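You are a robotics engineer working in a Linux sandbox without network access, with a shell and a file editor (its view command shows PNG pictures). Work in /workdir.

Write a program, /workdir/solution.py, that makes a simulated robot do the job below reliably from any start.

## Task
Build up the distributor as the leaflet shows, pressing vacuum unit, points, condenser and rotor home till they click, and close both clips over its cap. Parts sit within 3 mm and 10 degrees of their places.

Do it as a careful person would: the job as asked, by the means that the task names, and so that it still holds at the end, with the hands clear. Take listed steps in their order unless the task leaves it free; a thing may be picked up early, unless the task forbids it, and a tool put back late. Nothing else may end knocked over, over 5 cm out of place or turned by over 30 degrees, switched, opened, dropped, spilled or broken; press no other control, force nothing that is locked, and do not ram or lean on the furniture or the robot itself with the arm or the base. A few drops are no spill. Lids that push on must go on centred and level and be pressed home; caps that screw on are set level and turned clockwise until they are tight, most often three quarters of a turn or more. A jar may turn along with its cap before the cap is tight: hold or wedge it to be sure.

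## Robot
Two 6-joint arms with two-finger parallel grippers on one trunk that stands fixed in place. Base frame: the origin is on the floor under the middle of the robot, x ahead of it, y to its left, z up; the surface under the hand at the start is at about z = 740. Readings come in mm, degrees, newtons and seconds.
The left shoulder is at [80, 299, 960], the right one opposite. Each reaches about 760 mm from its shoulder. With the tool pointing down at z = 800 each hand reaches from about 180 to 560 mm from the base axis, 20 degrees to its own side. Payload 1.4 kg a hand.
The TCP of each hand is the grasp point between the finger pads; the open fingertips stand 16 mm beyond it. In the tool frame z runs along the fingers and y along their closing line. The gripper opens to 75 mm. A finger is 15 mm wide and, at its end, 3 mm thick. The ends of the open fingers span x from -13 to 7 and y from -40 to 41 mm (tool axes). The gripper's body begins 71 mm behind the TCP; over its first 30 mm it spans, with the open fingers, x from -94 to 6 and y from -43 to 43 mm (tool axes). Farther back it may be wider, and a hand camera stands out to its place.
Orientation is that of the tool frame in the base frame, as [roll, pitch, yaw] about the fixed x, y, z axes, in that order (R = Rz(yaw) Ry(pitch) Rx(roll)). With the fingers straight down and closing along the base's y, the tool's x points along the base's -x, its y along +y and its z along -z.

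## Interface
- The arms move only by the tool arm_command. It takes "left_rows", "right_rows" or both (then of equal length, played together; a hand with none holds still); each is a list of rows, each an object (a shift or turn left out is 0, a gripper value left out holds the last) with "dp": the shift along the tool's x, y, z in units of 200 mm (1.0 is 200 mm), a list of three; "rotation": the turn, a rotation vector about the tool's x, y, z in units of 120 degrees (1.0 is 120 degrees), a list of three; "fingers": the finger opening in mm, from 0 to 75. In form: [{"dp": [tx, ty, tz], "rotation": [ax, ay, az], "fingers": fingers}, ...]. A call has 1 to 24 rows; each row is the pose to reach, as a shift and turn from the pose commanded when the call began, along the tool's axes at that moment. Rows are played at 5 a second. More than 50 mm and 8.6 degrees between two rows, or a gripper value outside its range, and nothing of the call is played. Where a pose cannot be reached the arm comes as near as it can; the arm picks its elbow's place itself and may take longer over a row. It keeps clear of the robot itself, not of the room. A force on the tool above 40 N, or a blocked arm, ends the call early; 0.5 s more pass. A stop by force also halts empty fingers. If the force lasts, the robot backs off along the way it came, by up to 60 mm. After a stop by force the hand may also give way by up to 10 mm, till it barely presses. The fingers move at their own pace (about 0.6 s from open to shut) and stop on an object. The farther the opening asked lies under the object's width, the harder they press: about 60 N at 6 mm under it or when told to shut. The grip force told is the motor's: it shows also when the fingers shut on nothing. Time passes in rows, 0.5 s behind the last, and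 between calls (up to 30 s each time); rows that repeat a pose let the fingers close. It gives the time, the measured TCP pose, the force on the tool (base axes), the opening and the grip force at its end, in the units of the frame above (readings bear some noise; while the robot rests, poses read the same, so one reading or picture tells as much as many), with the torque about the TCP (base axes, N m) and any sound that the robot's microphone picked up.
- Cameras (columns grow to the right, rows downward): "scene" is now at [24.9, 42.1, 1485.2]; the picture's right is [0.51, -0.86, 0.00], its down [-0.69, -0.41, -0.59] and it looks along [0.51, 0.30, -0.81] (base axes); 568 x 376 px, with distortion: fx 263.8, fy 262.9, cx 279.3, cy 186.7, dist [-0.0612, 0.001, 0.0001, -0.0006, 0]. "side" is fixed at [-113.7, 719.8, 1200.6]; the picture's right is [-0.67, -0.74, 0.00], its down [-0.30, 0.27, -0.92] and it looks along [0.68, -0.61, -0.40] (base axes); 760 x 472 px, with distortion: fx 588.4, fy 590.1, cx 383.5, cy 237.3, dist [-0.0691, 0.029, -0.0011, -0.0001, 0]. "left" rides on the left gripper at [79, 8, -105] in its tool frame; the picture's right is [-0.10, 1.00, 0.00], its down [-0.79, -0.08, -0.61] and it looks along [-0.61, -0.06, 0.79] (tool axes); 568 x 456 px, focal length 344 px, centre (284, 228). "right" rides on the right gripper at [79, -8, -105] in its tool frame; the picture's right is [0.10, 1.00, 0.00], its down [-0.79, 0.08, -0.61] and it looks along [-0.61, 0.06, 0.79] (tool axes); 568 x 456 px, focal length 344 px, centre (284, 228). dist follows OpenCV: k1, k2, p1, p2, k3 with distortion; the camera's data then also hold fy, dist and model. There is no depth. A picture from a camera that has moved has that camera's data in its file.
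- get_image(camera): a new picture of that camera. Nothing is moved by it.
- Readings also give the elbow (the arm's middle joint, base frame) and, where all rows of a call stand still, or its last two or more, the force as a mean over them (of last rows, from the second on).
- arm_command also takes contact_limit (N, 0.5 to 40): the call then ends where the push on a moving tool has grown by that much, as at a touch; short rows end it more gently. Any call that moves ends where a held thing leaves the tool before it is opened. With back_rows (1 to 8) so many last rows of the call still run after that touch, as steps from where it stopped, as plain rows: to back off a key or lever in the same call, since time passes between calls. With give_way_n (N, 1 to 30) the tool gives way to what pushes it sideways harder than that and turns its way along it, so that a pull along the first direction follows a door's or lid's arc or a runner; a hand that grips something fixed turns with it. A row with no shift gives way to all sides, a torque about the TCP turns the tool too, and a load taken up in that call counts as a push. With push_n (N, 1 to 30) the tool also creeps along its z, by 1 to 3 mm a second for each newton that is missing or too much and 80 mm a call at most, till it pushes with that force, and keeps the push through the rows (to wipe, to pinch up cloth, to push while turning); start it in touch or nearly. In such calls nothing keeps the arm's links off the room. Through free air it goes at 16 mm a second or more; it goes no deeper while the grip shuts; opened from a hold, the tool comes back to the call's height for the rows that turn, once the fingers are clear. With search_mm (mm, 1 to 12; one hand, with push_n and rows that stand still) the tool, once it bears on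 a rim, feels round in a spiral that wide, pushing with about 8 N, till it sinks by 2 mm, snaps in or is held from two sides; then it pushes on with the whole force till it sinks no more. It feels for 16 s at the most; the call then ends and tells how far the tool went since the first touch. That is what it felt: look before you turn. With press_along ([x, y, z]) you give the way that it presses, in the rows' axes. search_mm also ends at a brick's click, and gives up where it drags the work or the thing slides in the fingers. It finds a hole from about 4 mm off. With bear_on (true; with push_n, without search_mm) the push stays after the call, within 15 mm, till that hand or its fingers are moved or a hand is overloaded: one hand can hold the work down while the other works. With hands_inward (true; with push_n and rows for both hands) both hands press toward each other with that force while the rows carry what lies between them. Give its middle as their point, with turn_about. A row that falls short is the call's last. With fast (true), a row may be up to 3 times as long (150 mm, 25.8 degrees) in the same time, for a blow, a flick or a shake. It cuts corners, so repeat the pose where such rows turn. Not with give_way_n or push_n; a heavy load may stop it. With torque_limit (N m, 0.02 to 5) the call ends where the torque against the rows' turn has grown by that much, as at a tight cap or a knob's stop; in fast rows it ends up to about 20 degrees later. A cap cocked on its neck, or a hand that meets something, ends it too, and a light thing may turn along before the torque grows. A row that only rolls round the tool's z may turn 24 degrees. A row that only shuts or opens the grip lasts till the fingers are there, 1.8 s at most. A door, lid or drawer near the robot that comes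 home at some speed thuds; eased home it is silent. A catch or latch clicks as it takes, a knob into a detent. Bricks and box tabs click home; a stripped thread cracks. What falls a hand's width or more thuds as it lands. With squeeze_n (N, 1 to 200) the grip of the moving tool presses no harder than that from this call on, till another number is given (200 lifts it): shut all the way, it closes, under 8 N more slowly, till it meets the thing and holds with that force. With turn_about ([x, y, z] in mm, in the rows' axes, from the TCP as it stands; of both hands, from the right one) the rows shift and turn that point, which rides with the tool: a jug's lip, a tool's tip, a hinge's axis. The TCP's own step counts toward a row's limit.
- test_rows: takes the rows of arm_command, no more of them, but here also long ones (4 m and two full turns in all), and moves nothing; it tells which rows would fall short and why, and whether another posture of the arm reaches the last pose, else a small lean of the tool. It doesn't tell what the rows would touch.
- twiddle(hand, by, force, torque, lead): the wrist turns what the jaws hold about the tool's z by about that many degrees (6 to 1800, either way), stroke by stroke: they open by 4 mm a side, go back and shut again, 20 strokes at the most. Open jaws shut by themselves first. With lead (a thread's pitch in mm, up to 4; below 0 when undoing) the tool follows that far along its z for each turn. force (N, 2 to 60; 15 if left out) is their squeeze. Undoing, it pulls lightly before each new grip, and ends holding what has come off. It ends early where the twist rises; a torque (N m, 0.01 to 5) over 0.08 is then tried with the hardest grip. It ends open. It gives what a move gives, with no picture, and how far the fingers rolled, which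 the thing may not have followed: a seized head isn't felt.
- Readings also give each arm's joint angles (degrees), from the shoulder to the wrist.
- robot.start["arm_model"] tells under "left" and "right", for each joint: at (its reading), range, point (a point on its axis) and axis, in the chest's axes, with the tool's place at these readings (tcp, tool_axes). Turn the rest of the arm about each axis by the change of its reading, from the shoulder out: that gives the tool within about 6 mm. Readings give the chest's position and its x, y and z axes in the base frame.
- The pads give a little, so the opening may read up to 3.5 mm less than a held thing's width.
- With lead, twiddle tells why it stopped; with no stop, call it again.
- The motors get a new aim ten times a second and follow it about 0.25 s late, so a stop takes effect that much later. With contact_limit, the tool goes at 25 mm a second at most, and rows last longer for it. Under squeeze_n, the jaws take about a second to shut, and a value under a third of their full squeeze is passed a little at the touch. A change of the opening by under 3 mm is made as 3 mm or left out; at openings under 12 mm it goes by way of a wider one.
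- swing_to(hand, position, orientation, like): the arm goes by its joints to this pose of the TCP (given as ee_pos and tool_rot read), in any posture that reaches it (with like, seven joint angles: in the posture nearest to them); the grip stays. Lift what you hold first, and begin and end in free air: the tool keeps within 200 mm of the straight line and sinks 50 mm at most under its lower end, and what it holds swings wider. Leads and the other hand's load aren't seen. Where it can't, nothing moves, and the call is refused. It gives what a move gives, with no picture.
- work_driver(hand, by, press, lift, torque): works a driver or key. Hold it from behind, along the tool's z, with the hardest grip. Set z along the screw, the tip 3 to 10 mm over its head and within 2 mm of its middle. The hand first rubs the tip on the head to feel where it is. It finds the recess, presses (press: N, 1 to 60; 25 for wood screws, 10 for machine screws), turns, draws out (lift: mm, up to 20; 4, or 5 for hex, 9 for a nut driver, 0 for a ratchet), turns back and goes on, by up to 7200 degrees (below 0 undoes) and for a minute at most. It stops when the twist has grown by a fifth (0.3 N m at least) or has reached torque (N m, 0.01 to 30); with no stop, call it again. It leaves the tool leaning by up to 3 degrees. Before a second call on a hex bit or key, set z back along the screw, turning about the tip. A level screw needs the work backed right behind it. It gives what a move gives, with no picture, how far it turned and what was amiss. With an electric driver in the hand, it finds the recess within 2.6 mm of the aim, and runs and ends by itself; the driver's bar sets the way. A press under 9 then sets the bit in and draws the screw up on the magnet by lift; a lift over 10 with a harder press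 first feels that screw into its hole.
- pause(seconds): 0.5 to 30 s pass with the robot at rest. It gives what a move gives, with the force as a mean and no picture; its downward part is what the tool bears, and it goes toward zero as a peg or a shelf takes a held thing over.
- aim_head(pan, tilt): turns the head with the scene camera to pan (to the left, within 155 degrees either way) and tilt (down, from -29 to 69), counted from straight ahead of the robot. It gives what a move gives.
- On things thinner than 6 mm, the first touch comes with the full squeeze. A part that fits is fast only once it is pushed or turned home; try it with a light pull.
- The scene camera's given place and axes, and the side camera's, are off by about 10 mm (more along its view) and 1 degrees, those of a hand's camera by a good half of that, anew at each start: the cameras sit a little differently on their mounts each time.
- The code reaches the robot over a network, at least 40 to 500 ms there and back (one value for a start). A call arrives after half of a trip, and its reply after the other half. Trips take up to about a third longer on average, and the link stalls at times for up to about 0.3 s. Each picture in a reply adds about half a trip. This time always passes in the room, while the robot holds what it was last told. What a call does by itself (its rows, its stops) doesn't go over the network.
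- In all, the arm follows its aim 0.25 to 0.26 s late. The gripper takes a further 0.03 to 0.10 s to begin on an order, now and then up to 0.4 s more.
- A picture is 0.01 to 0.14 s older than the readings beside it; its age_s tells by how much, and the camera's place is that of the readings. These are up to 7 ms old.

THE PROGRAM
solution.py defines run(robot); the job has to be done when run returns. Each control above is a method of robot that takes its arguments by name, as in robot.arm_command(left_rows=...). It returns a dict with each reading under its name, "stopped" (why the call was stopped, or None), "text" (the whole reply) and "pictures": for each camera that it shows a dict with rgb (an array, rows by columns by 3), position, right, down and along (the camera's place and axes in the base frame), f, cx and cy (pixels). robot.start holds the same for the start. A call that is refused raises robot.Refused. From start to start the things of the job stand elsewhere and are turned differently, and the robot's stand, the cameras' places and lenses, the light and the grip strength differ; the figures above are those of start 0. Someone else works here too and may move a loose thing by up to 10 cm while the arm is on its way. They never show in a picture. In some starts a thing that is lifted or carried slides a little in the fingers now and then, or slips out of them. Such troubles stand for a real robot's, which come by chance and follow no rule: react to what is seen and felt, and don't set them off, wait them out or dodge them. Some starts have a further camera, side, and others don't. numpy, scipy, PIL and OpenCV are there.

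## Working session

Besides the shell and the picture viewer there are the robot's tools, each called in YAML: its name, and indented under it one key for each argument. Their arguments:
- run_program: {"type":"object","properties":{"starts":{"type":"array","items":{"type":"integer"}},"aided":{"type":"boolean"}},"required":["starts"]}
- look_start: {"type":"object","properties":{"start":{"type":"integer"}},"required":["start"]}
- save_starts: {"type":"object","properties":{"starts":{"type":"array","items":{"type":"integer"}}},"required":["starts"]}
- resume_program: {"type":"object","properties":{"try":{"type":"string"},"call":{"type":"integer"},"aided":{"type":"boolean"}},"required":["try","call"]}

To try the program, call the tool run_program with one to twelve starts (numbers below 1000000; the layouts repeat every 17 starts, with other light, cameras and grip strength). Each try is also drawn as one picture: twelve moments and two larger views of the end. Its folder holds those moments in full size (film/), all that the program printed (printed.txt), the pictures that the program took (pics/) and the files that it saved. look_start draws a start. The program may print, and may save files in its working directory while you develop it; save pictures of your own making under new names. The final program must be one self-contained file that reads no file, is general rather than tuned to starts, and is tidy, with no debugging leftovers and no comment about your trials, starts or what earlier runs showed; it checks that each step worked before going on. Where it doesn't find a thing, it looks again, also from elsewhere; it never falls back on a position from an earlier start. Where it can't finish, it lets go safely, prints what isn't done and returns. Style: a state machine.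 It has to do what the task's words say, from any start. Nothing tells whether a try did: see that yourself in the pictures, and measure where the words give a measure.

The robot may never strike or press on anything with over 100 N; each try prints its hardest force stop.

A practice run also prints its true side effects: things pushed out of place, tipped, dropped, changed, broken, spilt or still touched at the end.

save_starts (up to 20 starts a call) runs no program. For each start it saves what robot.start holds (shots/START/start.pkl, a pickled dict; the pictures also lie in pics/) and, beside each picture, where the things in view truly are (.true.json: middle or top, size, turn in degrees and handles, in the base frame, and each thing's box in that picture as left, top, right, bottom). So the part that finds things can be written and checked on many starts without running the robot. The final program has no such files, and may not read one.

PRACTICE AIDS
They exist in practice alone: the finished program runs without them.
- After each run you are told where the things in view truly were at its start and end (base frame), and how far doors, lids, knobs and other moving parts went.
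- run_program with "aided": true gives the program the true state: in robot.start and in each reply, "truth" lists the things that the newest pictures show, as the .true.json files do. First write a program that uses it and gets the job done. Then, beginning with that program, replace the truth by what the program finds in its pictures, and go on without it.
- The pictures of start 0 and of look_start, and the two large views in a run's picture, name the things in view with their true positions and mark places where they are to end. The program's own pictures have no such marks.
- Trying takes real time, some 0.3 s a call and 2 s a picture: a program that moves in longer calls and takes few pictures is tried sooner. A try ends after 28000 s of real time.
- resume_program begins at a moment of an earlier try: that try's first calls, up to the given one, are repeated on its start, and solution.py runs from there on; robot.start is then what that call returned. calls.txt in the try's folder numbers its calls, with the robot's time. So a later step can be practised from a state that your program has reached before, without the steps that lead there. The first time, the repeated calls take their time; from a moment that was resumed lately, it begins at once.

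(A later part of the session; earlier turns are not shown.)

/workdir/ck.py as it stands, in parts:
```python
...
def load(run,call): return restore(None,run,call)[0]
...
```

run_program:
  starts: [200,201,202,203,204,205,206,207,208,209,210,211]

```text
start 200: the program ran to its end; ended at 1375 s after 551 calls; force stops 0; side effects: none; picture: runs/056_start200/film.png
truly, at the start (base frame, mm): breaker plate middle [545.0, 322.0, 749.0], turned 30.0 degrees; distributor shaft middle [407.0, -120.0, 762.0], turned 155.0 degrees; advance weight middle [519.0, -211.0, 744.0], turned -27.0 degrees; advance weight middle [544.0, 154.0, 744.0], turned -102.0 degrees; distributor cap middle [326.0, 33.0, 790.0], turned -175.0 degrees; vacuum unit middle [334.0, 169.0, 763.0], turned -80.0 degrees; breaker points middle [531.0, -4.0, 747.0], turned 124.0 degrees; condenser middle [378.0, 389.0, 748.0], turned 130.0 degrees; rotor middle [446.0, -291.0, 749.0], turned 40.0 degrees; left spring clip middle [463.0, 157.0, 812.0], turned to 75.0 degrees (shut 0.0, open 75.0); brass thrust washer middle [348.0, -535.0, 744.0], turned -90.0 degrees; right spring clip middle [463.0, -6.0, 812.0], turned to 75.0 degrees (shut 0.0, open 75.0); zinc anode middle [348.0, -610.0, 747.0], turned -90.0 degrees; new propeller middle [473.0, -600.0, 757.0], turned -90.0 degrees
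truly, at the end (base frame, mm): breaker plate middle [459.0, 75.0, 823.0], turned -90.0 degrees; distributor shaft middle [463.0, 76.0, 821.0], turned 90.0 degrees; advance weight middle [474.0, 61.0, 850.0], turned -94.0 degrees; advance weight middle [453.0, 89.0, 851.0], turned 90.0 degrees; distributor cap middle [463.0, 75.0, 868.0], turned -90.0 degrees; vacuum unit middle [401.0, 75.0, 794.0], turned -90.0 degrees; breaker points middle [463.0, 101.0, 826.0], turned -90.0 degrees; condenser middle [463.0, 49.0, 826.0], turned 90.0 degrees; rotor middle [463.0, 67.0, 867.0], turned -90.0 degrees; brass thrust washer middle [348.0, -535.0, 744.0], turned -90.0 degrees; zinc anode middle [348.0, -610.0, 747.0], turned -90.0 degrees; jerky middle [358.0, 630.0, 750.0], turned 0.0 degrees; new propeller middle [473.0, -600.0, 757.0], turned -90.0 degrees; left spring clip middle [463.0, 132.0, 832.0], turned to -0.0 degrees (shut 0.0, open 75.0); smoked cheese middle [513.0, 630.0, 751.0], turned 0.0 degrees
truly, parts that move: left spring clip turns from 0 (shut) to 75 (open) degrees: 75 at the start, -0 to 75 on the way, -0 at the end; right spring clip turns from 0 (shut) to 75 (open) degrees: 75 at the start, -0 to 75 on the way, 0 at the end; green gift box inner wall turns from 90 (shut) to 0 (open) degrees: -0 at the start, -0 to -0 on the way, -0 at the end
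The distributor is built up and both clips are closed.

start 201: the program ran to its end; ended at 1177 s after 505 calls; force stops 0; side effects: none; picture: runs/056_start201/film.png
truly, at the start (base frame, mm): breaker plate middle [658.0, -102.0, 749.0], turned 12.0 degrees; distributor shaft middle [287.0, -315.0, 762.0], turned 87.0 degrees; advance weight middle [238.0, -456.0, 744.0], turned 16.0 degrees; advance weight middle [336.0, -708.0, 744.0], turned 58.0 degrees; distributor cap middle [356.0, -520.0, 790.0], turned 125.0 degrees; vacuum unit middle [438.0, -144.0, 763.0], turned -126.0 degrees; breaker points middle [416.0, -64.0, 747.0], turned 172.0 degrees; condenser middle [542.0, -173.0, 748.0], turned -67.0 degrees; rotor middle [565.0, -247.0, 749.0], turned -54.0 degrees; right spring clip middle [429.0, -367.0, 812.0], turned to 75.0 degrees (shut 0.0, open 75.0); left spring clip middle [544.0, -252.0, 812.0], turned to 75.0 degrees (shut 0.0, open 75.0)
truly, at the end (base frame, mm): breaker plate middle [484.0, -307.0, 823.0], turned -136.0 degrees; distributor shaft middle [486.0, -310.0, 821.0], turned 45.0 degrees; advance weight middle [489.0, -292.0, 850.0], turned 42.0 degrees; advance weight middle [484.0, -328.0, 850.0], turned -138.0 degrees; distributor cap middle [486.0, -310.0, 868.0], turned 45.0 degrees; vacuum unit middle [443.0, -266.0, 794.0], turned -135.0 degrees; breaker points middle [505.0, -292.0, 826.0], turned -137.0 degrees; condenser middle [468.0, -328.0, 826.0], turned -137.0 degrees; rotor middle [480.0, -316.0, 867.0], turned -134.0 degrees; right spring clip middle [447.0, -350.0, 832.0], turned to 0.0 degrees (shut 0.0, open 75.0); left spring clip middle [526.0, -270.0, 832.0], turned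 to -0.0 degrees (shut 0.0, open 75.0); brass thrust washer middle [-26.0, -660.0, 744.0], turned -135.0 degrees
truly, parts that move: right spring clip turns from 0 (shut) to 75 (open) degrees: 75 at the start, -0 to 75 on the way, 0 at the end; left spring clip turns from 0 (shut) to 75 (open) degrees: 75 at the start, -0 to 75 on the way, -0 at the end; green gift box inner wall turns from 90 (shut) to 0 (open) degrees: -0 at the start, -0 to -0 on the way, -0 at the end; green gift box wall top turns from 90 (shut) to 0 (open) degrees: -0 at the start, -0 to -0 on the way, -0 at the end
Setback: the right arm was stopped: stopped in row 7 (right hand): the held thing left the tool; the commanded pose is now the measured one
The distributor is built up and both clips are closed.

start 202: the program ran to its end; ended at 1275 s after 534 calls; force stops 0; side effects: none; picture: runs/056_start202/film.png
truly, at the start (base frame, mm): breaker plate middle [413.0, 510.0, 749.0], turned 29.0 degrees; distributor shaft middle [399.0, 50.0, 762.0], turned 161.0 degrees; advance weight middle [491.0, -8.0, 744.0], turned 160.0 degrees; advance weight middle [329.0, -85.0, 744.0], turned 110.0 degrees; distributor cap middle [558.0, -204.0, 790.0], turned 17.0 degrees; vacuum unit middle [380.0, 178.0, 763.0], turned -104.0 degrees; breaker points middle [571.0, 234.0, 747.0], turned -50.0 degrees; condenser middle [452.0, 367.0, 748.0], turned -106.0 degrees; rotor middle [571.0, -101.0, 749.0], turned 42.0 degrees; left spring clip middle [513.0, 206.0, 812.0], turned to 75.0 degrees (shut 0.0, open 75.0); right spring clip middle [513.0, 44.0, 812.0], turned to 75.0 degrees (shut 0.0, open 75.0)
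truly, at the end (base frame, mm): breaker plate middle [509.0, 125.0, 823.0], turned -89.0 degrees; distributor shaft middle [513.0, 125.0, 821.0], turned 89.0 degrees; advance weight middle [524.0, 110.0, 850.0], turned -95.0 degrees; advance weight middle [502.0, 139.0, 851.0], turned 89.0 degrees; distributor cap middle [513.0, 125.0, 868.0], turned -90.0 degrees; vacuum unit middle [451.0, 125.0, 794.0], turned -90.0 degrees; breaker points middle [513.0, 151.0, 826.0], turned -90.0 degrees; condenser middle [513.0, 99.0, 826.0], turned 90.0 degrees; rotor middle [513.0, 116.0, 867.0], turned -90.0 degrees; brass thrust washer middle [398.0, -485.0, 744.0], turned -90.0 degrees; zinc anode middle [398.0, -560.0, 747.0], turned -90.0 degrees; jerky middle [408.0, 680.0, 750.0], turned 0.0 degrees; new propeller middle [523.0, -550.0, 757.0], turned -90.0 degrees; left spring clip middle [513.0, 181.0, 832.0], turned to -0.0 degrees (shut 0.0, open 75.0)
truly, parts that move: left spring clip turns from 0 (shut) to 75 (open) degrees: 75 at the start, -0 to 75 on the way, -0 at the end; right spring clip turns from 0 (shut) to 75 (open) degrees: 75 at the start, -0 to 75 on the way, 0 at the end; green gift box inner wall turns from 90 (shut) to 0 (open) degrees: -0 at the start, -0 to -0 on the way, -0 at the end; green gift box wall top turns from 90 (shut) to 0 (open) degrees: -0 at the start, -0 to -0 on the way, -0 at the end
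The distributor is built up and both clips are closed.

start 203: the program ran to its end; ended at 1146 s after 498 calls; force stops 0; side effects: none; picture: runs/056_start203/film.png
truly, at the start (base frame, mm): breaker plate middle [603.0, 518.0, 749.0], turned 104.0 degrees; distributor shaft middle [463.0, 11.0, 762.0], turned -94.0 degrees; advance weight middle [411.0, 104.0, 744.0], turned -4.0 degrees; advance weight middle [343.0, -40.0, 744.0], turned -26.0 degrees; distributor cap middle [558.0, -148.0, 790.0], turned -157.0 degrees; vacuum unit middle [375.0, 366.0, 763.0], turned -58.0 degrees; breaker points middle [458.0, 544.0, 747.0], turned 74.0 degrees; condenser middle [361.0, 441.0, 748.0], turned 54.0 degrees; rotor middle [331.0, 95.0, 749.0], turned 14.0 degrees; left spring clip middle [513.0, 256.0, 812.0], turned to 75.0 degrees (shut 0.0, open 75.0); right spring clip middle [513.0, 94.0, 812.0], turned to 75.0 degrees (shut 0.0, open 75.0)
truly, at the end (base frame, mm): breaker plate middle [509.0, 175.0, 823.0], turned -89.0 degrees; distributor shaft middle [513.0, 175.0, 821.0], turned -87.0 degrees; advance weight middle [525.0, 162.0, 850.0], turned -90.0 degrees; advance weight middle [501.0, 187.0, 851.0], turned 94.0 degrees; distributor cap middle [513.0, 175.0, 868.0], turned -90.0 degrees; vacuum unit middle [451.0, 175.0, 794.0], turned -90.0 degrees; breaker points middle [513.0, 201.0, 826.0], turned -90.0 degrees; condenser middle [513.0, 149.0, 826.0], turned -89.0 degrees; rotor middle [513.0, 166.0, 867.0], turned -88.0 degrees; brass thrust washer middle [398.0, -435.0, 744.0], turned -90.0 degrees; zinc anode middle [398.0, -510.0, 747.0], turned -90.0 degrees; left spring clip middle [513.0, 231.0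, 832.0], turned to 0.0 degrees (shut 0.0, open 75.0); new propeller middle [523.0, -500.0, 757.0], turned -90.0 degrees
truly, parts that move: left spring clip turns from 0 (shut) to 75 (open) degrees: 75 at the start, -0 to 75 on the way, 0 at the end; right spring clip turns from 0 (shut) to 75 (open) degrees: 75 at the start, -0 to 75 on the way, -0 at the end; green gift box inner wall turns from 90 (shut) to 0 (open) degrees: -0 at the start, -0 to -0 on the way, -0 at the end; green gift box wall top turns from 90 (shut) to 0 (open) degrees: -0 at the start, -0 to -0 on the way, -0 at the end
The distributor is built up and both clips are closed.

start 204: the program ran to its end; ended at 927 s after 404 calls; force stops 6, the hardest at 50 N; side effects: none; picture: runs/056_start204/film.png
truly, at the start (base frame, mm): breaker plate middle [429.0, 418.0, 749.0], turned 0.0 degrees; distributor shaft middle [379.0, 137.0, 762.0], turned 63.0 degrees; advance weight middle [577.0, 300.0, 744.0], turned -10.0 degrees; advance weight middle [571.0, 90.0, 744.0], turned -10.0 degrees; distributor cap middle [418.0, -71.0, 790.0], turned -145.0 degrees; vacuum unit middle [373.0, 313.0, 763.0], turned -110.0 degrees; breaker points middle [519.0, 464.0, 747.0], turned 4.0 degrees; condenser middle [306.0, 320.0, 748.0], turned 35.0 degrees; rotor middle [441.0, 41.0, 749.0], turned 94.0 degrees; left spring clip middle [513.0, 256.0, 812.0], turned to 75.0 degrees (shut 0.0, open 75.0); right spring clip middle [513.0, 94.0, 812.0], turned to 75.0 degrees (shut 0.0, open 75.0)
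truly, at the end (base frame, mm): breaker plate middle [509.0, 175.0, 823.0], turned -90.0 degrees; distributor shaft middle [513.0, 176.0, 821.0], turned 92.0 degrees; advance weight middle [501.0, 190.0, 850.0], turned 89.0 degrees; advance weight middle [344.0, 148.0, 744.0], turned -98.0 degrees; distributor cap middle [418.0, -71.0, 790.0], turned -145.0 degrees; vacuum unit middle [451.0, 175.0, 794.0], turned -90.0 degrees; breaker points middle [513.0, 201.0, 826.0], turned -90.0 degrees; condenser middle [513.0, 149.0, 826.0], turned 90.0 degrees; rotor middle [441.0, 41.0, 749.0], turned 94.0 degrees; brass thrust washer middle [398.0, -435.0, 744.0], turned -90.0 degrees; zinc anode middle [398.0, -510.0, 747.0], turned -90.0 degrees; left spring clip middle [513.0, 256.0, 812.0], turned to 75.0 degrees (shut 0.0, open 75.0); new propeller middle [523.0, -500.0, 757.0], turned -90.0 degrees
truly, parts that move: left spring clip turns from 0 (shut) to 75 (open) degrees: 75 at the start, 75 to 75 on the way, 75 at the end; right spring clip turns from 0 (shut) to 75 (open) degrees: 75 at the start, 75 to 75 on the way, 75 at the end; green gift box inner wall turns from 90 (shut) to 0 (open) degrees: -0 at the start, -0 to -0 on the way, -0 at the end
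Setback: the fingers do not get round the weight
Setback: the fingers did not close on the weight as they should
Setback: the fingers did not close on the weight as they should
Setback: the fingers do not get round the weight
Setback: the right arm was stopped: out of reach
Setback: the right arm was stopped: out of reach
Setback: the right arm was stopped: stopped in row 7 (right hand): the force on the tool passed its limit at 50 N (the readings are from after the stop) (hand on the robot's body); the commanded pose is now the measured one
Setback: the right arm was stopped: stopped in row 7 (right hand): the force on the tool passed its limit at 46 N (the readings are from after the stop) (hand on the robot's body); the commanded pose is now the measured one
Setback: the right arm was stopped: stopped in row 7 (right hand): the force on the tool passed its limit at 46 N (the readings are from after the stop) (hand on the robot's body); the commanded pose is now the measured one
Setback: the right arm was stopped: stopped in row 8 (right hand): the force on the tool passed its limit at 44 N (the readings are from after the stop) (hand on the robot's body); the commanded pose is now the measured one
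Setback: the right arm was stopped: stopped in row 8 (right hand): the force on the tool passed its limit at 41 N (the readings are from after the stop) (hand on the robot's body); the commanded pose is now the measured one
Setback: the right arm was stopped: stopped in row 8 (right hand): the force on the tool passed its limit at 40 N (the readings are from after the stop) (hand on the robot's body); the commanded pose is now the measured one
Not done: weight, rotor, cap, clip, clip

start 205: the program ran to its end; ended at 1210 s after 522 calls; force stops 0; side effects: none; picture: runs/056_start205/film.png
truly, at the start (base frame, mm): breaker plate middle [619.0, 206.0, 749.0], turned -92.0 degrees; distributor shaft middle [433.0, 30.0, 762.0], turned -88.0 degrees; advance weight middle [599.0, 395.0, 744.0], turned -115.0 degrees; advance weight middle [544.0, 66.0, 744.0], turned 132.0 degrees; distributor cap middle [444.0, -189.0, 790.0], turned -174.0 degrees; vacuum unit middle [321.0, 315.0, 763.0], turned -98.0 degrees; breaker points middle [427.0, 166.0, 747.0], turned -8.0 degrees; condenser middle [465.0, 346.0, 748.0], turned -9.0 degrees; rotor middle [371.0, 137.0, 749.0], turned -162.0 degrees; brass thrust washer middle [398.0, -435.0, 744.0], turned -90.0 degrees; left spring clip middle [513.0, 256.0, 812.0], turned to 75.0 degrees (shut 0.0, open 75.0); zinc anode middle [398.0, -510.0, 747.0], turned -90.0 degrees; right spring clip middle [513.0, 94.0, 812.0], turned to 75.0 degrees (shut 0.0, open 75.0); new propeller middle [523.0, -500.0, 757.0], turned -90.0 degrees
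truly, at the end (base frame, mm): breaker plate middle [509.0, 175.0, 823.0], turned -90.0 degrees; distributor shaft middle [513.0, 175.0, 821.0], turned 90.0 degrees; advance weight middle [503.0, 188.0, 851.0], turned 92.0 degrees; advance weight middle [524.0, 162.0, 850.0], turned -89.0 degrees; distributor cap middle [513.0, 174.0, 868.0], turned 90.0 degrees; vacuum unit middle [451.0, 175.0, 794.0], turned -90.0 degrees; breaker points middle [513.0, 201.0, 826.0], turned -90.0 degrees; condenser middle [513.0, 149.0, 826.0], turned -90.0 degrees; rotor middle [513.0, 166.0, 867.0], turned -88.0 degrees; brass thrust washer middle [398.0, -435.0, 744.0], turned -90.0 degrees; zinc anode middle [398.0, -510.0, 747.0], turned -90.0 degrees; left spring clip middle [513.0, 231.0, 832.0], turned to -0.0 degrees (shut 0.0, open 75.0); new propeller middle [523.0, -500.0, 757.0], turned -90.0 degrees; jerky middle [408.0, 730.0, 750.0], turned 0.0 degrees
truly, parts that move: left spring clip turns from 0 (shut) to 75 (open) degrees: 75 at the start, -0 to 75 on the way, -0 at the end; right spring clip turns from 0 (shut) to 75 (open) degrees: 75 at the start, -0 to 75 on the way, 0 at the end
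The distributor is built up and both clips are closed.

start 206: the program ran to its end; ended at 1079 s after 488 calls; force stops 0; side effects: none; picture: runs/056_start206/film.png
truly, at the start (base frame, mm): breaker plate middle [394.0, 172.0, 749.0], turned 64.0 degrees; distributor shaft middle [362.0, -277.0, 762.0], turned -99.0 degrees; advance weight middle [378.0, -79.0, 744.0], turned 79.0 degrees; advance weight middle [478.0, -227.0, 744.0], turned -37.0 degrees; distributor cap middle [402.0, -398.0, 790.0], turned -102.0 degrees; vacuum unit middle [335.0, 39.0, 763.0], turned -110.0 degrees; breaker points middle [565.0, -24.0, 747.0], turned -86.0 degrees; condenser middle [540.0, 64.0, 748.0], turned 83.0 degrees; rotor middle [317.0, -117.0, 749.0], turned -102.0 degrees; left spring clip middle [463.0, 7.0, 812.0], turned to 75.0 degrees (shut 0.0, open 75.0); right spring clip middle [463.0, -156.0, 812.0], turned to 75.0 degrees (shut 0.0, open 75.0)
truly, at the end (base frame, mm): breaker plate middle [459.0, -75.0, 823.0], turned -89.0 degrees; distributor shaft middle [463.0, -75.0, 821.0], turned -89.0 degrees; advance weight middle [475.0, -88.0, 850.0], turned -90.0 degrees; advance weight middle [452.0, -61.0, 851.0], turned 87.0 degrees; distributor cap middle [463.0, -75.0, 868.0], turned -90.0 degrees; vacuum unit middle [402.0, -75.0, 794.0], turned -90.0 degrees; breaker points middle [462.0, -49.0, 826.0], turned -90.0 degrees; condenser middle [463.0, -101.0, 826.0], turned 91.0 degrees; rotor middle [463.0, -84.0, 867.0], turned -89.0 degrees; jerky middle [358.0, 480.0, 750.0], turned 0.0 degrees; green gift box inner wall middle [423.0, 594.0, 741.0], turned to -0.0 degrees (shut 90.0, open 0.0); brass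 thrust washer middle [348.0, -685.0, 744.0], turned -90.0 degrees; green gift box wall top middle [423.0, 623.0, 741.0], turned to -0.0 degrees (shut 90.0, open 0.0); smoked cheese middle [513.0, 480.0, 751.0], turned 0.0 degrees; green gift box front wall middle [423.0, 653.0, 741.0], turned to -0.0 degrees (shut 90.0, open 0.0); right spring clip middle [463.0, -131.0, 832.0], turned to 0.0 degrees (shut 0.0, open 75.0)
truly, parts that move: left spring clip turns from 0 (shut) to 75 (open) degrees: 75 at the start, -0 to 75 on the way, 0 at the end; right spring clip turns from 0 (shut) to 75 (open) degrees: 75 at the start, -0 to 75 on the way, 0 at the end; green gift box left front ear turns from 90 (shut) to 0 (open) degrees: -0 at the start, -0 to -0 on the way, -0 at the end; green gift box inner wall turns from 90 (shut) to 0 (open) degrees: -0 at the start, -0 to -0 on the way, -0 at the end; green gift box left side turns from 90 (shut) to 0 (open) degrees: -0 at the start, -0 to -0 on the way, -0 at the end; green gift box right front ear turns from 90 (shut) to 0 (open) degrees: -0 at the start, -0 to -0 on the way, -0 at the end; green gift box wall top turns from 90 (shut) to 0 (open) degrees: -0 at the start, -0 to -0 on the way, -0 at the end; green gift box front wall turns from 90 (shut) to 0 (open) degrees: -0 at the start, -0 to -0 on the way, -0 at the end
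The distributor is built up and both clips are closed.

start 207: the program ran to its end; ended at 1558 s after 622 calls; force stops 0; side effects: none; picture: runs/056_start207/film.png
truly, at the start (base frame, mm): breaker plate middle [328.0, -244.0, 749.0], turned 73.0 degrees; distributor shaft middle [381.0, -463.0, 762.0], turned -88.0 degrees; advance weight middle [552.0, -394.0, 744.0], turned -153.0 degrees; advance weight middle [418.0, -291.0, 744.0], turned 76.0 degrees; distributor cap middle [221.0, -477.0, 790.0], turned -105.0 degrees; vacuum unit middle [496.0, -79.0, 763.0], turned -117.0 degrees; breaker points middle [724.0, -183.0, 747.0], turned -75.0 degrees; condenser middle [694.0, -261.0, 748.0], turned -20.0 degrees; rotor middle [276.0, -608.0, 749.0], turned -27.0 degrees; brass thrust washer middle [-26.0, -660.0, 744.0], turned -135.0 degrees; right spring clip middle [429.0, -367.0, 812.0], turned to 75.0 degrees (shut 0.0, open 75.0); new propeller middle [16.0, -794.0, 757.0], turned -135.0 degrees; zinc anode middle [-79.0, -713.0, 747.0], turned -135.0 degrees
truly, at the end (base frame, mm): breaker plate middle [484.0, -307.0, 823.0], turned -135.0 degrees; distributor shaft middle [486.0, -310.0, 821.0], turned -136.0 degrees; advance weight middle [485.0, -327.0, 850.0], turned -138.0 degrees; advance weight middle [488.0, -292.0, 851.0], turned 43.0 degrees; distributor cap middle [486.0, -310.0, 868.0], turned -135.0 degrees; vacuum unit middle [443.0, -266.0, 794.0], turned -135.0 degrees; breaker points middle [505.0, -291.0, 826.0], turned -135.0 degrees; condenser middle [468.0, -328.0, 826.0], turned 45.0 degrees; rotor middle [480.0, -316.0, 867.0], turned -134.0 degrees; right spring clip middle [447.0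, -350.0, 832.0], turned to 0.0 degrees (shut 0.0, open 75.0); left spring clip middle [526.0, -270.0, 832.0], turned to 0.0 degrees (shut 0.0, open 75.0); brass thrust washer middle [-26.0, -660.0, 744.0], turned -135.0 degrees
truly, parts that move: right spring clip turns from 0 (shut) to 75 (open) degrees: 75 at the start, -0 to 75 on the way, 0 at the end; left spring clip turns from 0 (shut) to 75 (open) degrees: 75 at the start, -0 to 75 on the way, 0 at the end; green gift box inner wall turns from 90 (shut) to 0 (open) degrees: -0 at the start, -0 to -0 on the way, -0 at the end
Setback: the right arm was stopped: stopped in row 6 (right hand): the held thing left the tool; the commanded pose is now the measured one
Setback: the plate is not between the fingers
Setback: the plate is no longer where it was
Setback: the right arm was stopped: stopped in row 6 (right hand): the held thing left the tool; the commanded pose is now the measured one
The distributor is built up and both clips are closed.

start 208: the program ran to its end; ended at 1201 s after 499 calls; force stops 0; side effects: none; picture: runs/056_start208/film.png
truly, at the start (base frame, mm): breaker plate middle [256.0, 61.0, 749.0], turned 56.0 degrees; distributor shaft middle [355.0, -79.0, 762.0], turned 32.0 degrees; advance weight middle [383.0, -300.0, 744.0], turned 70.0 degrees; advance weight middle [406.0, -226.0, 744.0], turned -147.0 degrees; distributor cap middle [649.0, -316.0, 790.0], turned 119.0 degrees; vacuum unit middle [395.0, 190.0, 763.0], turned -72.0 degrees; breaker points middle [419.0, 285.0, 747.0], turned 0.0 degrees; condenser middle [521.0, 124.0, 748.0], turned 48.0 degrees; rotor middle [343.0, 54.0, 749.0], turned -88.0 degrees; right spring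 clip middle [463.0, -56.0, 812.0], turned to 75.0 degrees (shut 0.0, open 75.0); left spring clip middle [463.0, 106.0, 812.0], turned to 75.0 degrees (shut 0.0, open 75.0); distributor leaflet middle [682.0, 48.0, 873.0], turned -85.0 degrees; brass thrust washer middle [348.0, -585.0, 744.0], turned -90.0 degrees
truly, at the end (base frame, mm): breaker plate middle [459.0, 25.0, 823.0], turned -89.0 degrees; distributor shaft middle [463.0, 26.0, 821.0], turned -85.0 degrees; advance weight middle [451.0, 38.0, 851.0], turned 94.0 degrees; advance weight middle [476.0, 12.0, 850.0], turned -88.0 degrees; distributor cap middle [463.0, 26.0, 868.0], turned 91.0 degrees; vacuum unit middle [401.0, 25.0, 794.0], turned -90.0 degrees; breaker points middle [463.0, 51.0, 826.0], turned -90.0 degrees; condenser middle [464.0, -1.0, 826.0], turned -90.0 degrees; rotor middle [463.0, 16.0, 867.0], turned -89.0 degrees; jerky middle [358.0, 580.0, 750.0], turned 0.0 degrees; brass thrust washer middle [348.0, -585.0, 744.0], turned -90.0 degrees; zinc anode middle [348.0, -660.0, 747.0], turned -90.0 degrees; smoked cheese middle [513.0, 580.0, 751.0], turned 0.0 degrees; green gift box left front ear middle [310.0, 754.0, 741.0], turned to -0.0 degrees (shut 90.0, open 0.0); green gift box inner wall middle [423.0, 694.0, 741.0], turned to -0.0 degrees (shut 90.0, open 0.0); new propeller middle [473.0, -650.0, 757.0], turned -90.0 degrees
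truly, parts that move: right spring clip turns from 0 (shut) to 75 (open) degrees: 75 at the start, -0 to 75 on the way, 0 at the end; left spring clip turns from 0 (shut) to 75 (open) degrees: 75 at the start, -0 to 75 on the way, 0 at the end; green gift box inner wall turns from 90 (shut) to 0 (open) degrees: -0 at the start, -0 to -0 on the way, -0 at the end; green gift box left front ear turns from 90 (shut) to 0 (open) degrees: -0 at the start, -0 to -0 on the way, -0 at the end; green gift box wall top turns from 90 (shut) to 0 (open) degrees: -0 at the start, -0 to -0 on the way, -0 at the end
Setback: the plate is not between the fingers
The distributor is built up and both clips are closed.

start 209: the program ran to its end; ended at 1305 s after 594 calls; force stops 0; side effects: none; picture: runs/056_start209/film.png
truly, at the start (base frame, mm): breaker plate middle [452.0, 23.0, 749.0], turned 99.0 degrees; distributor shaft middle [502.0, 331.0, 762.0], turned 47.0 degrees; advance weight middle [311.0, 51.0, 744.0], turned -68.0 degrees; advance weight middle [465.0, -100.0, 744.0], turned -167.0 degrees; distributor cap middle [611.0, -119.0, 790.0], turned 76.0 degrees; vacuum unit middle [349.0, 314.0, 763.0], turned -86.0 degrees; breaker points middle [419.0, 244.0, 747.0], turned 126.0 degrees; condenser middle [406.0, 453.0, 748.0], turned 147.0 degrees; rotor middle [619.0, 120.0, 749.0], turned -78.0 degrees; left spring clip middle [513.0, 257.0, 812.0], turned to 75.0 degrees (shut 0.0, open 75.0); right spring clip middle [513.0, 94.0, 812.0], turned to 75.0 degrees (shut 0.0, open 75.0)
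truly, at the end (base frame, mm): breaker plate middle [509.0, 175.0, 823.0], turned -89.0 degrees; distributor shaft middle [513.0, 175.0, 821.0], turned -91.0 degrees; advance weight middle [502.0, 188.0, 851.0], turned 89.0 degrees; advance weight middle [524.0, 160.0, 850.0], turned -95.0 degrees; distributor cap middle [513.0, 176.0, 868.0], turned 90.0 degrees; vacuum unit middle [451.0, 175.0, 794.0], turned -90.0 degrees; breaker points middle [512.0, 201.0, 826.0], turned -89.0 degrees; condenser middle [513.0, 149.0, 826.0], turned -89.0 degrees; rotor middle [513.0, 166.0, 867.0], turned -90.0 degrees; brass thrust washer middle [398.0, -435.0, 744.0], turned -90.0 degrees; zinc anode middle [398.0, -510.0, 747.0], turned -90.0 degrees; new propeller middle [523.0, -500.0, 757.0], turned -90.0 degrees; left spring clip middle [513.0, 232.0, 832.0], turned to 0.0 degrees (shut 0.0, open 75.0)
truly, parts that move: left spring clip turns from 0 (shut) to 75 (open) degrees: 75 at the start, -0 to 75 on the way, 0 at the end; right spring clip turns from 0 (shut) to 75 (open) degrees: 75 at the start, -0 to 75 on the way, 0 at the end; green gift box inner wall turns from 90 (shut) to 0 (open) degrees: -0 at the start, -0 to -0 on the way, -0 at the end
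Setback: the left arm was stopped: stopped in row 6 (left hand): the held thing left the tool; the commanded pose is now the measured one
Setback: the left arm was stopped: stopped in row 8 (left hand): the held thing left the tool; the commanded pose is now the measured one
Setback: the fingers do not get round the weight
Setback: the cap is no longer where it was
The distributor is built up and both clips are closed.

start 210: the program ran to its end; ended at 1615 s after 654 calls; force stops 0; side effects: none; picture: runs/056_start210/film.png
truly, at the start (base frame, mm): breaker plate middle [350.0, 252.0, 749.0], turned 50.0 degrees; distributor shaft middle [393.0, 88.0, 762.0], turned -140.0 degrees; advance weight middle [401.0, -22.0, 744.0], turned 149.0 degrees; advance weight middle [384.0, 57.0, 744.0], turned -107.0 degrees; distributor cap middle [525.0, 42.0, 790.0], turned -122.0 degrees; vacuum unit middle [495.0, 347.0, 763.0], turned -116.0 degrees; breaker points middle [436.0, 281.0, 747.0], turned 13.0 degrees; condenser middle [408.0, 345.0, 748.0], turned -136.0 degrees; rotor middle [597.0, 280.0, 749.0], turned -49.0 degrees; left spring clip middle [513.0, 307.0, 812.0], turned to 75.0 degrees (shut 0.0, open 75.0); right spring clip middle [513.0, 144.0, 812.0], turned to 75.0 degrees (shut 0.0, open 75.0); brass thrust washer middle [398.0, -385.0, 744.0], turned -90.0 degrees
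truly, at the end (base frame, mm): breaker plate middle [509.0, 225.0, 823.0], turned -90.0 degrees; distributor shaft middle [513.0, 225.0, 821.0], turned 92.0 degrees; advance weight middle [525.0, 211.0, 850.0], turned -90.0 degrees; advance weight middle [501.0, 239.0, 851.0], turned 91.0 degrees; distributor cap middle [513.0, 225.0, 868.0], turned -90.0 degrees; vacuum unit middle [451.0, 225.0, 794.0], turned -90.0 degrees; breaker points middle [513.0, 251.0, 826.0], turned -91.0 degrees; condenser middle [513.0, 199.0, 826.0], turned -90.0 degrees; rotor middle [513.0, 216.0, 867.0], turned -89.0 degrees; zinc anode middle [398.0, -460.0, 747.0], turned -90.0 degrees; brass thrust washer middle [398.0, -385.0, 744.0], turned -90.0 degrees; left spring clip middle [513.0, 282.0, 832.0], turned to -0.0 degrees (shut 0.0, open 75.0); new propeller middle [523.0, -450.0, 757.0], turned -90.0 degrees; right spring clip middle [513.0, 169.0, 832.0], turned to -0.0 degrees (shut 0.0, open 75.0)
truly, parts that move: left spring clip turns from 0 (shut) to 75 (open) degrees: 75 at the start, -0 to 75 on the way, -0 at the end; right spring clip turns from 0 (shut) to 75 (open) degrees: 75 at the start, -0 to 75 on the way, -0 at the end; green gift box inner wall turns from 90 (shut) to 0 (open) degrees: -0 at the start, -0 to -0 on the way, -0 at the end
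Setback: the points does not sit right
Setback: the points is no longer where it was
Setback: no way was found to seat the points
Setback: the left arm was stopped: stopped in row 8 (left hand): the held thing left the tool; the commanded pose is now the measured one
The distributor is built up and both clips are closed.

start 211: the program ran to its end; ended at 1360 s after 612 calls; force stops 0; side effects: none; picture: runs/056_start211/film.png
truly, at the start (base frame, mm): breaker plate middle [379.0, 177.0, 749.0], turned 141.0 degrees; distributor shaft middle [494.0, 19.0, 762.0], turned -162.0 degrees; advance weight middle [317.0, 79.0, 744.0], turned -57.0 degrees; advance weight middle [411.0, -110.0, 744.0], turned 47.0 degrees; distributor cap middle [662.0, -164.0, 790.0], turned -38.0 degrees; vacuum unit middle [399.0, 305.0, 763.0], turned -65.0 degrees; breaker points middle [509.0, 493.0, 747.0], turned -167.0 degrees; condenser middle [595.0, 304.0, 748.0], turned -122.0 degrees; rotor middle [610.0, 96.0, 749.0], turned 40.0 degrees; brass thrust washer middle [398.0, -435.0, 744.0], turned -90.0 degrees; zinc anode middle [398.0, -510.0, 747.0], turned -90.0 degrees; left spring clip middle [513.0, 257.0, 812.0], turned to 75.0 degrees (shut 0.0, open 75.0); right spring clip middle [513.0, 94.0, 812.0], turned to 75.0 degrees (shut 0.0, open 75.0); new propeller middle [523.0, -500.0, 757.0], turned -90.0 degrees
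truly, at the end (base frame, mm): breaker plate middle [509.0, 175.0, 823.0], turned -89.0 degrees; distributor shaft middle [513.0, 176.0, 821.0], turned 95.0 degrees; advance weight middle [525.0, 163.0, 850.0], turned -86.0 degrees; advance weight middle [500.0, 189.0, 851.0], turned 90.0 degrees; distributor cap middle [514.0, 175.0, 868.0], turned -90.0 degrees; vacuum unit middle [451.0, 175.0, 794.0], turned -90.0 degrees; breaker points middle [513.0, 201.0, 826.0], turned -90.0 degrees; condenser middle [514.0, 149.0, 826.0], turned 90.0 degrees; rotor middle [513.0, 166.0, 867.0], turned -88.0 degrees; brass thrust washer middle [398.0, -435.0, 744.0], turned -90.0 degrees; zinc anode middle [398.0, -510.0, 747.0], turned -90.0 degrees; left spring clip middle [513.0, 232.0, 832.0], turned to 0.0 degrees (shut 0.0, open 75.0); new propeller middle [523.0, -500.0, 757.0], turned -90.0 degrees; jerky middle [408.0, 730.0, 750.0], turned 0.0 degrees
truly, parts that move: left spring clip turns from 0 (shut) to 75 (open) degrees: 75 at the start, -0 to 75 on the way, 0 at the end; right spring clip turns from 0 (shut) to 75 (open) degrees: 75 at the start, -0 to 75 on the way, -0 at the end
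Setback: the left arm was stopped: stopped in row 6 (left hand): the held thing left the tool; the commanded pose is now the measured one
Setback: the condenser is not between the fingers
Setback: the left arm was stopped: stopped in row 6 (left hand): the held thing left the tool; the commanded pose is now the measured one
The distributor is built up and both clips are closed.
```

```bash
cd /workdir && ls runs/056_start204 runs/056_start204/pics | head -30; ls runs/056_start204/pics | tail -30; wc -l runs/056_start204/calls.txt; sed -n 320,410p runs/056_start204/calls.txt | cut -c1-200
```

```text
runs/056_start204:
calls.txt
film
film.png
pics
printed.txt
solution.py

runs/056_start204/pics:
000_left.json
000_left.png
000_right.json
000_right.png
000_scene.json
000_scene.png
000_side.json
000_side.png
006_left.json
006_left.png
008_left.json
008_left.png
011_left.json
011_left.png
015_left.json
015_left.png
018_left.json
018_left.png
021_left.json
021_left.png
027_right.json
350_left.json
350_left.png
356_left.json
356_left.png
358_left.json
358_left.png
360_left.json
360_left.png
376_right.json
376_right.png
383_left.json
383_left.png
385_left.json
385_left.png
399_right.json
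399_right.png
402_right.json
402_right.png
408_left.json
408_left.png
410_left.json
410_left.png
424_right.json
424_right.png
426_right.json
426_right.png
432_right.json
432_right.png
435_right.json
435_right.png
404 runs/056_start204/calls.txt
320 723.5 s arm_command
321 725.4 s arm_command
322 727.0 s arm_command
323 728.5 s arm_command
324 730.5 s arm_command
325 733.7 s arm_command
326 741.4 s arm_command
327 742.5 s arm_command
328 743.3 s swing_to
329 748.7 s arm_command
330 750.4 s arm_command
331 752.4 s arm_command
332 752.4 s get_image
333 760.8 s arm_command
334 763.0 s arm_command
335 763.8 s swing_to
336 769.1 s arm_command
337 770.5 s arm_command
338 770.5 s get_image
339 775.0 s arm_command
340 775.0 s get_image
341 777.1 s arm_command
342 778.6 s arm_command
343 780.4 s arm_command
344 782.3 s arm_command
345 784.2 s arm_command
346 785.8 s arm_command
347 787.3 s arm_command
348 790.5 s arm_command
349 798.0 s arm_command
350 799.1 s arm_command
351 799.9 s swing_to
352 805.3 s arm_command
353 807.5 s arm_command
354 807.6 s get_image
355 814.0 s arm_command
356 814.0 s get_image
357 822.8 s arm_command
358 824.6 s arm_command
359 825.4 s swing_to
360 830.7 s arm_command
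361 831.9 s arm_command
362 831.9 s get_image
363 835.4 s arm_command
364 835.4 s get_image
365 838.0 s arm_command
366 841.0 s arm_command
367 843.4 s arm_command
368 846.1 s arm_command
369 848.3 s arm_command
370 849.6 s arm_command
371 852.6 s arm_command
372 860.1 s arm_command
373 861.0 s arm_command
374 861.8 s swing_to
375 867.4 s arm_command
376 869.4 s arm_command
377 869.4 s get_image
378 873.1 s arm_command
379 873.1 s get_image
380 875.4 s arm_command
381 877.8 s arm_command
382 879.4 s arm_command
383 882.2 s arm_command
384 883.7 s arm_command
385 883.8 s get_image
386 889.5 s arm_command
387 892.5 s arm_command
388 892.5 s get_image
389 894.8 s arm_command
390 896.3 s arm_command
391 897.9 s arm_command
392 900.6 s arm_command
393 902.0 s arm_command
394 903.4 s arm_command
395 905.5 s arm_command
396 907.6 s arm_command
397 909.8 s arm_command
398 912.1 s arm_command
399 914.6 s arm_command
400 917.2 s arm_command
401 919.2 s arm_command
402 920.0 s swing_to
403 925.3 s arm_command
404 926.5 s arm_command
```

View /workdir/runs/056_start204/film.png

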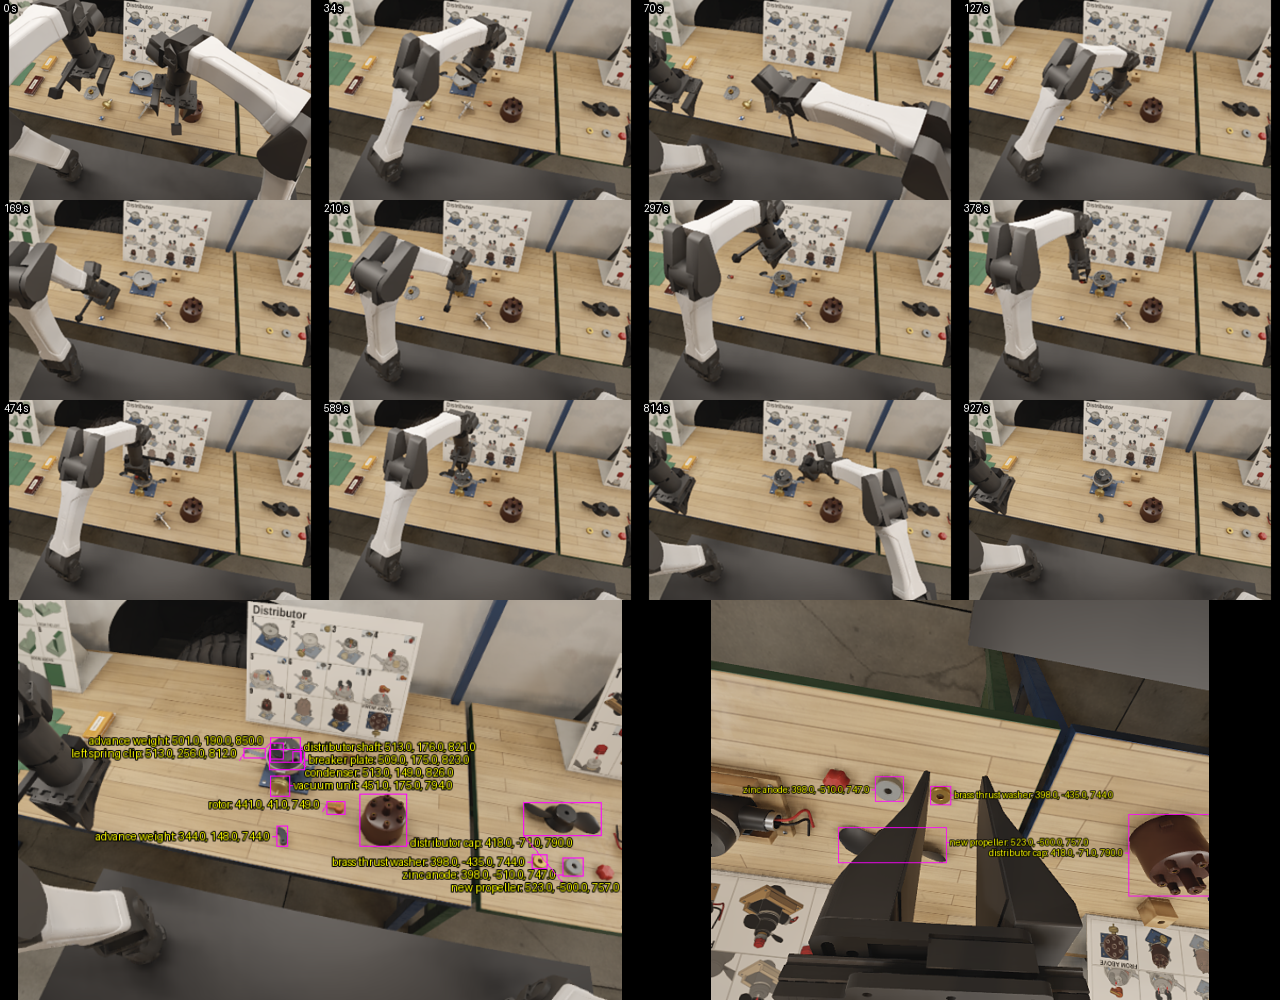

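```bash
cd /workdir && python3 - <<'P'
import json,glob,numpy as np,cv2
fs=sorted(glob.glob('runs/056_start204/pics/*.png'))[-15:]
ims=[]
for f in fs:
    d=json.load(open(f[:-4]+'.json'))
    print(f[-13:], np.round(d['position']), np.round(d['along'],2), np.round(d['down'],2))
    im=cv2.resize(cv2.imread(f),(378,304)); cv2.putText(im,f[-13:-4],(5,20),0,0.6,(0,0,255),2); ims.append(im)
cv2.imwrite('v/a.png',np.vstack([np.hstack(ims[i:i+5]) for i in range(0,15,5)]))
P
```

```text
/350_left.png [444.  86. 943.] [ 0.36  0.74 -0.57] [0.32 0.48 0.82]
/356_left.png [444.  86. 994.] [ 0.35  0.74 -0.58] [0.33 0.48 0.81]
/358_left.png [447. 113. 885.] [ 0.82 -0.09 -0.57] [ 0.5  -0.36  0.78]
/360_left.png [449. 110. 850.] [ 0.82 -0.09 -0.57] [ 0.51 -0.36  0.79]
376_right.png [554. -64. 834.] [ 0.11  0.96 -0.24] [-0.21  0.26  0.94]
/383_left.png [451. 108. 883.] [ 0.82 -0.04 -0.58] [ 0.53 -0.33  0.78]
/385_left.png [453. 109. 848.] [ 0.82 -0.04 -0.57] [ 0.53 -0.33  0.78]
399_right.png [574. -66. 813.] [ 0.02  0.99 -0.1 ] [-0.22  0.11  0.97]
402_right.png [546. -59. 810.] [ 0.21  0.97 -0.11] [-0.2   0.15  0.97]
/408_left.png [457. 116. 885.] [ 0.82 -0.06 -0.57] [ 0.52 -0.34  0.78]
/410_left.png [460. 116. 849.] [ 0.83 -0.05 -0.56] [ 0.52 -0.33  0.79]
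424_right.png [536. -60. 807.] [ 0.28  0.95 -0.13] [-0.05  0.15  0.99]
426_right.png [550. -53. 779.] [ 0.28  0.96 -0.1 ] [-0.09  0.13  0.99]
432_right.png [551. -41. 795.] [ 0.28  0.95 -0.11] [-0.07  0.14  0.99]
435_right.png [199. 130. 796.] [ 0.99  0.03 -0.12] [0.11 0.12 0.99]
```

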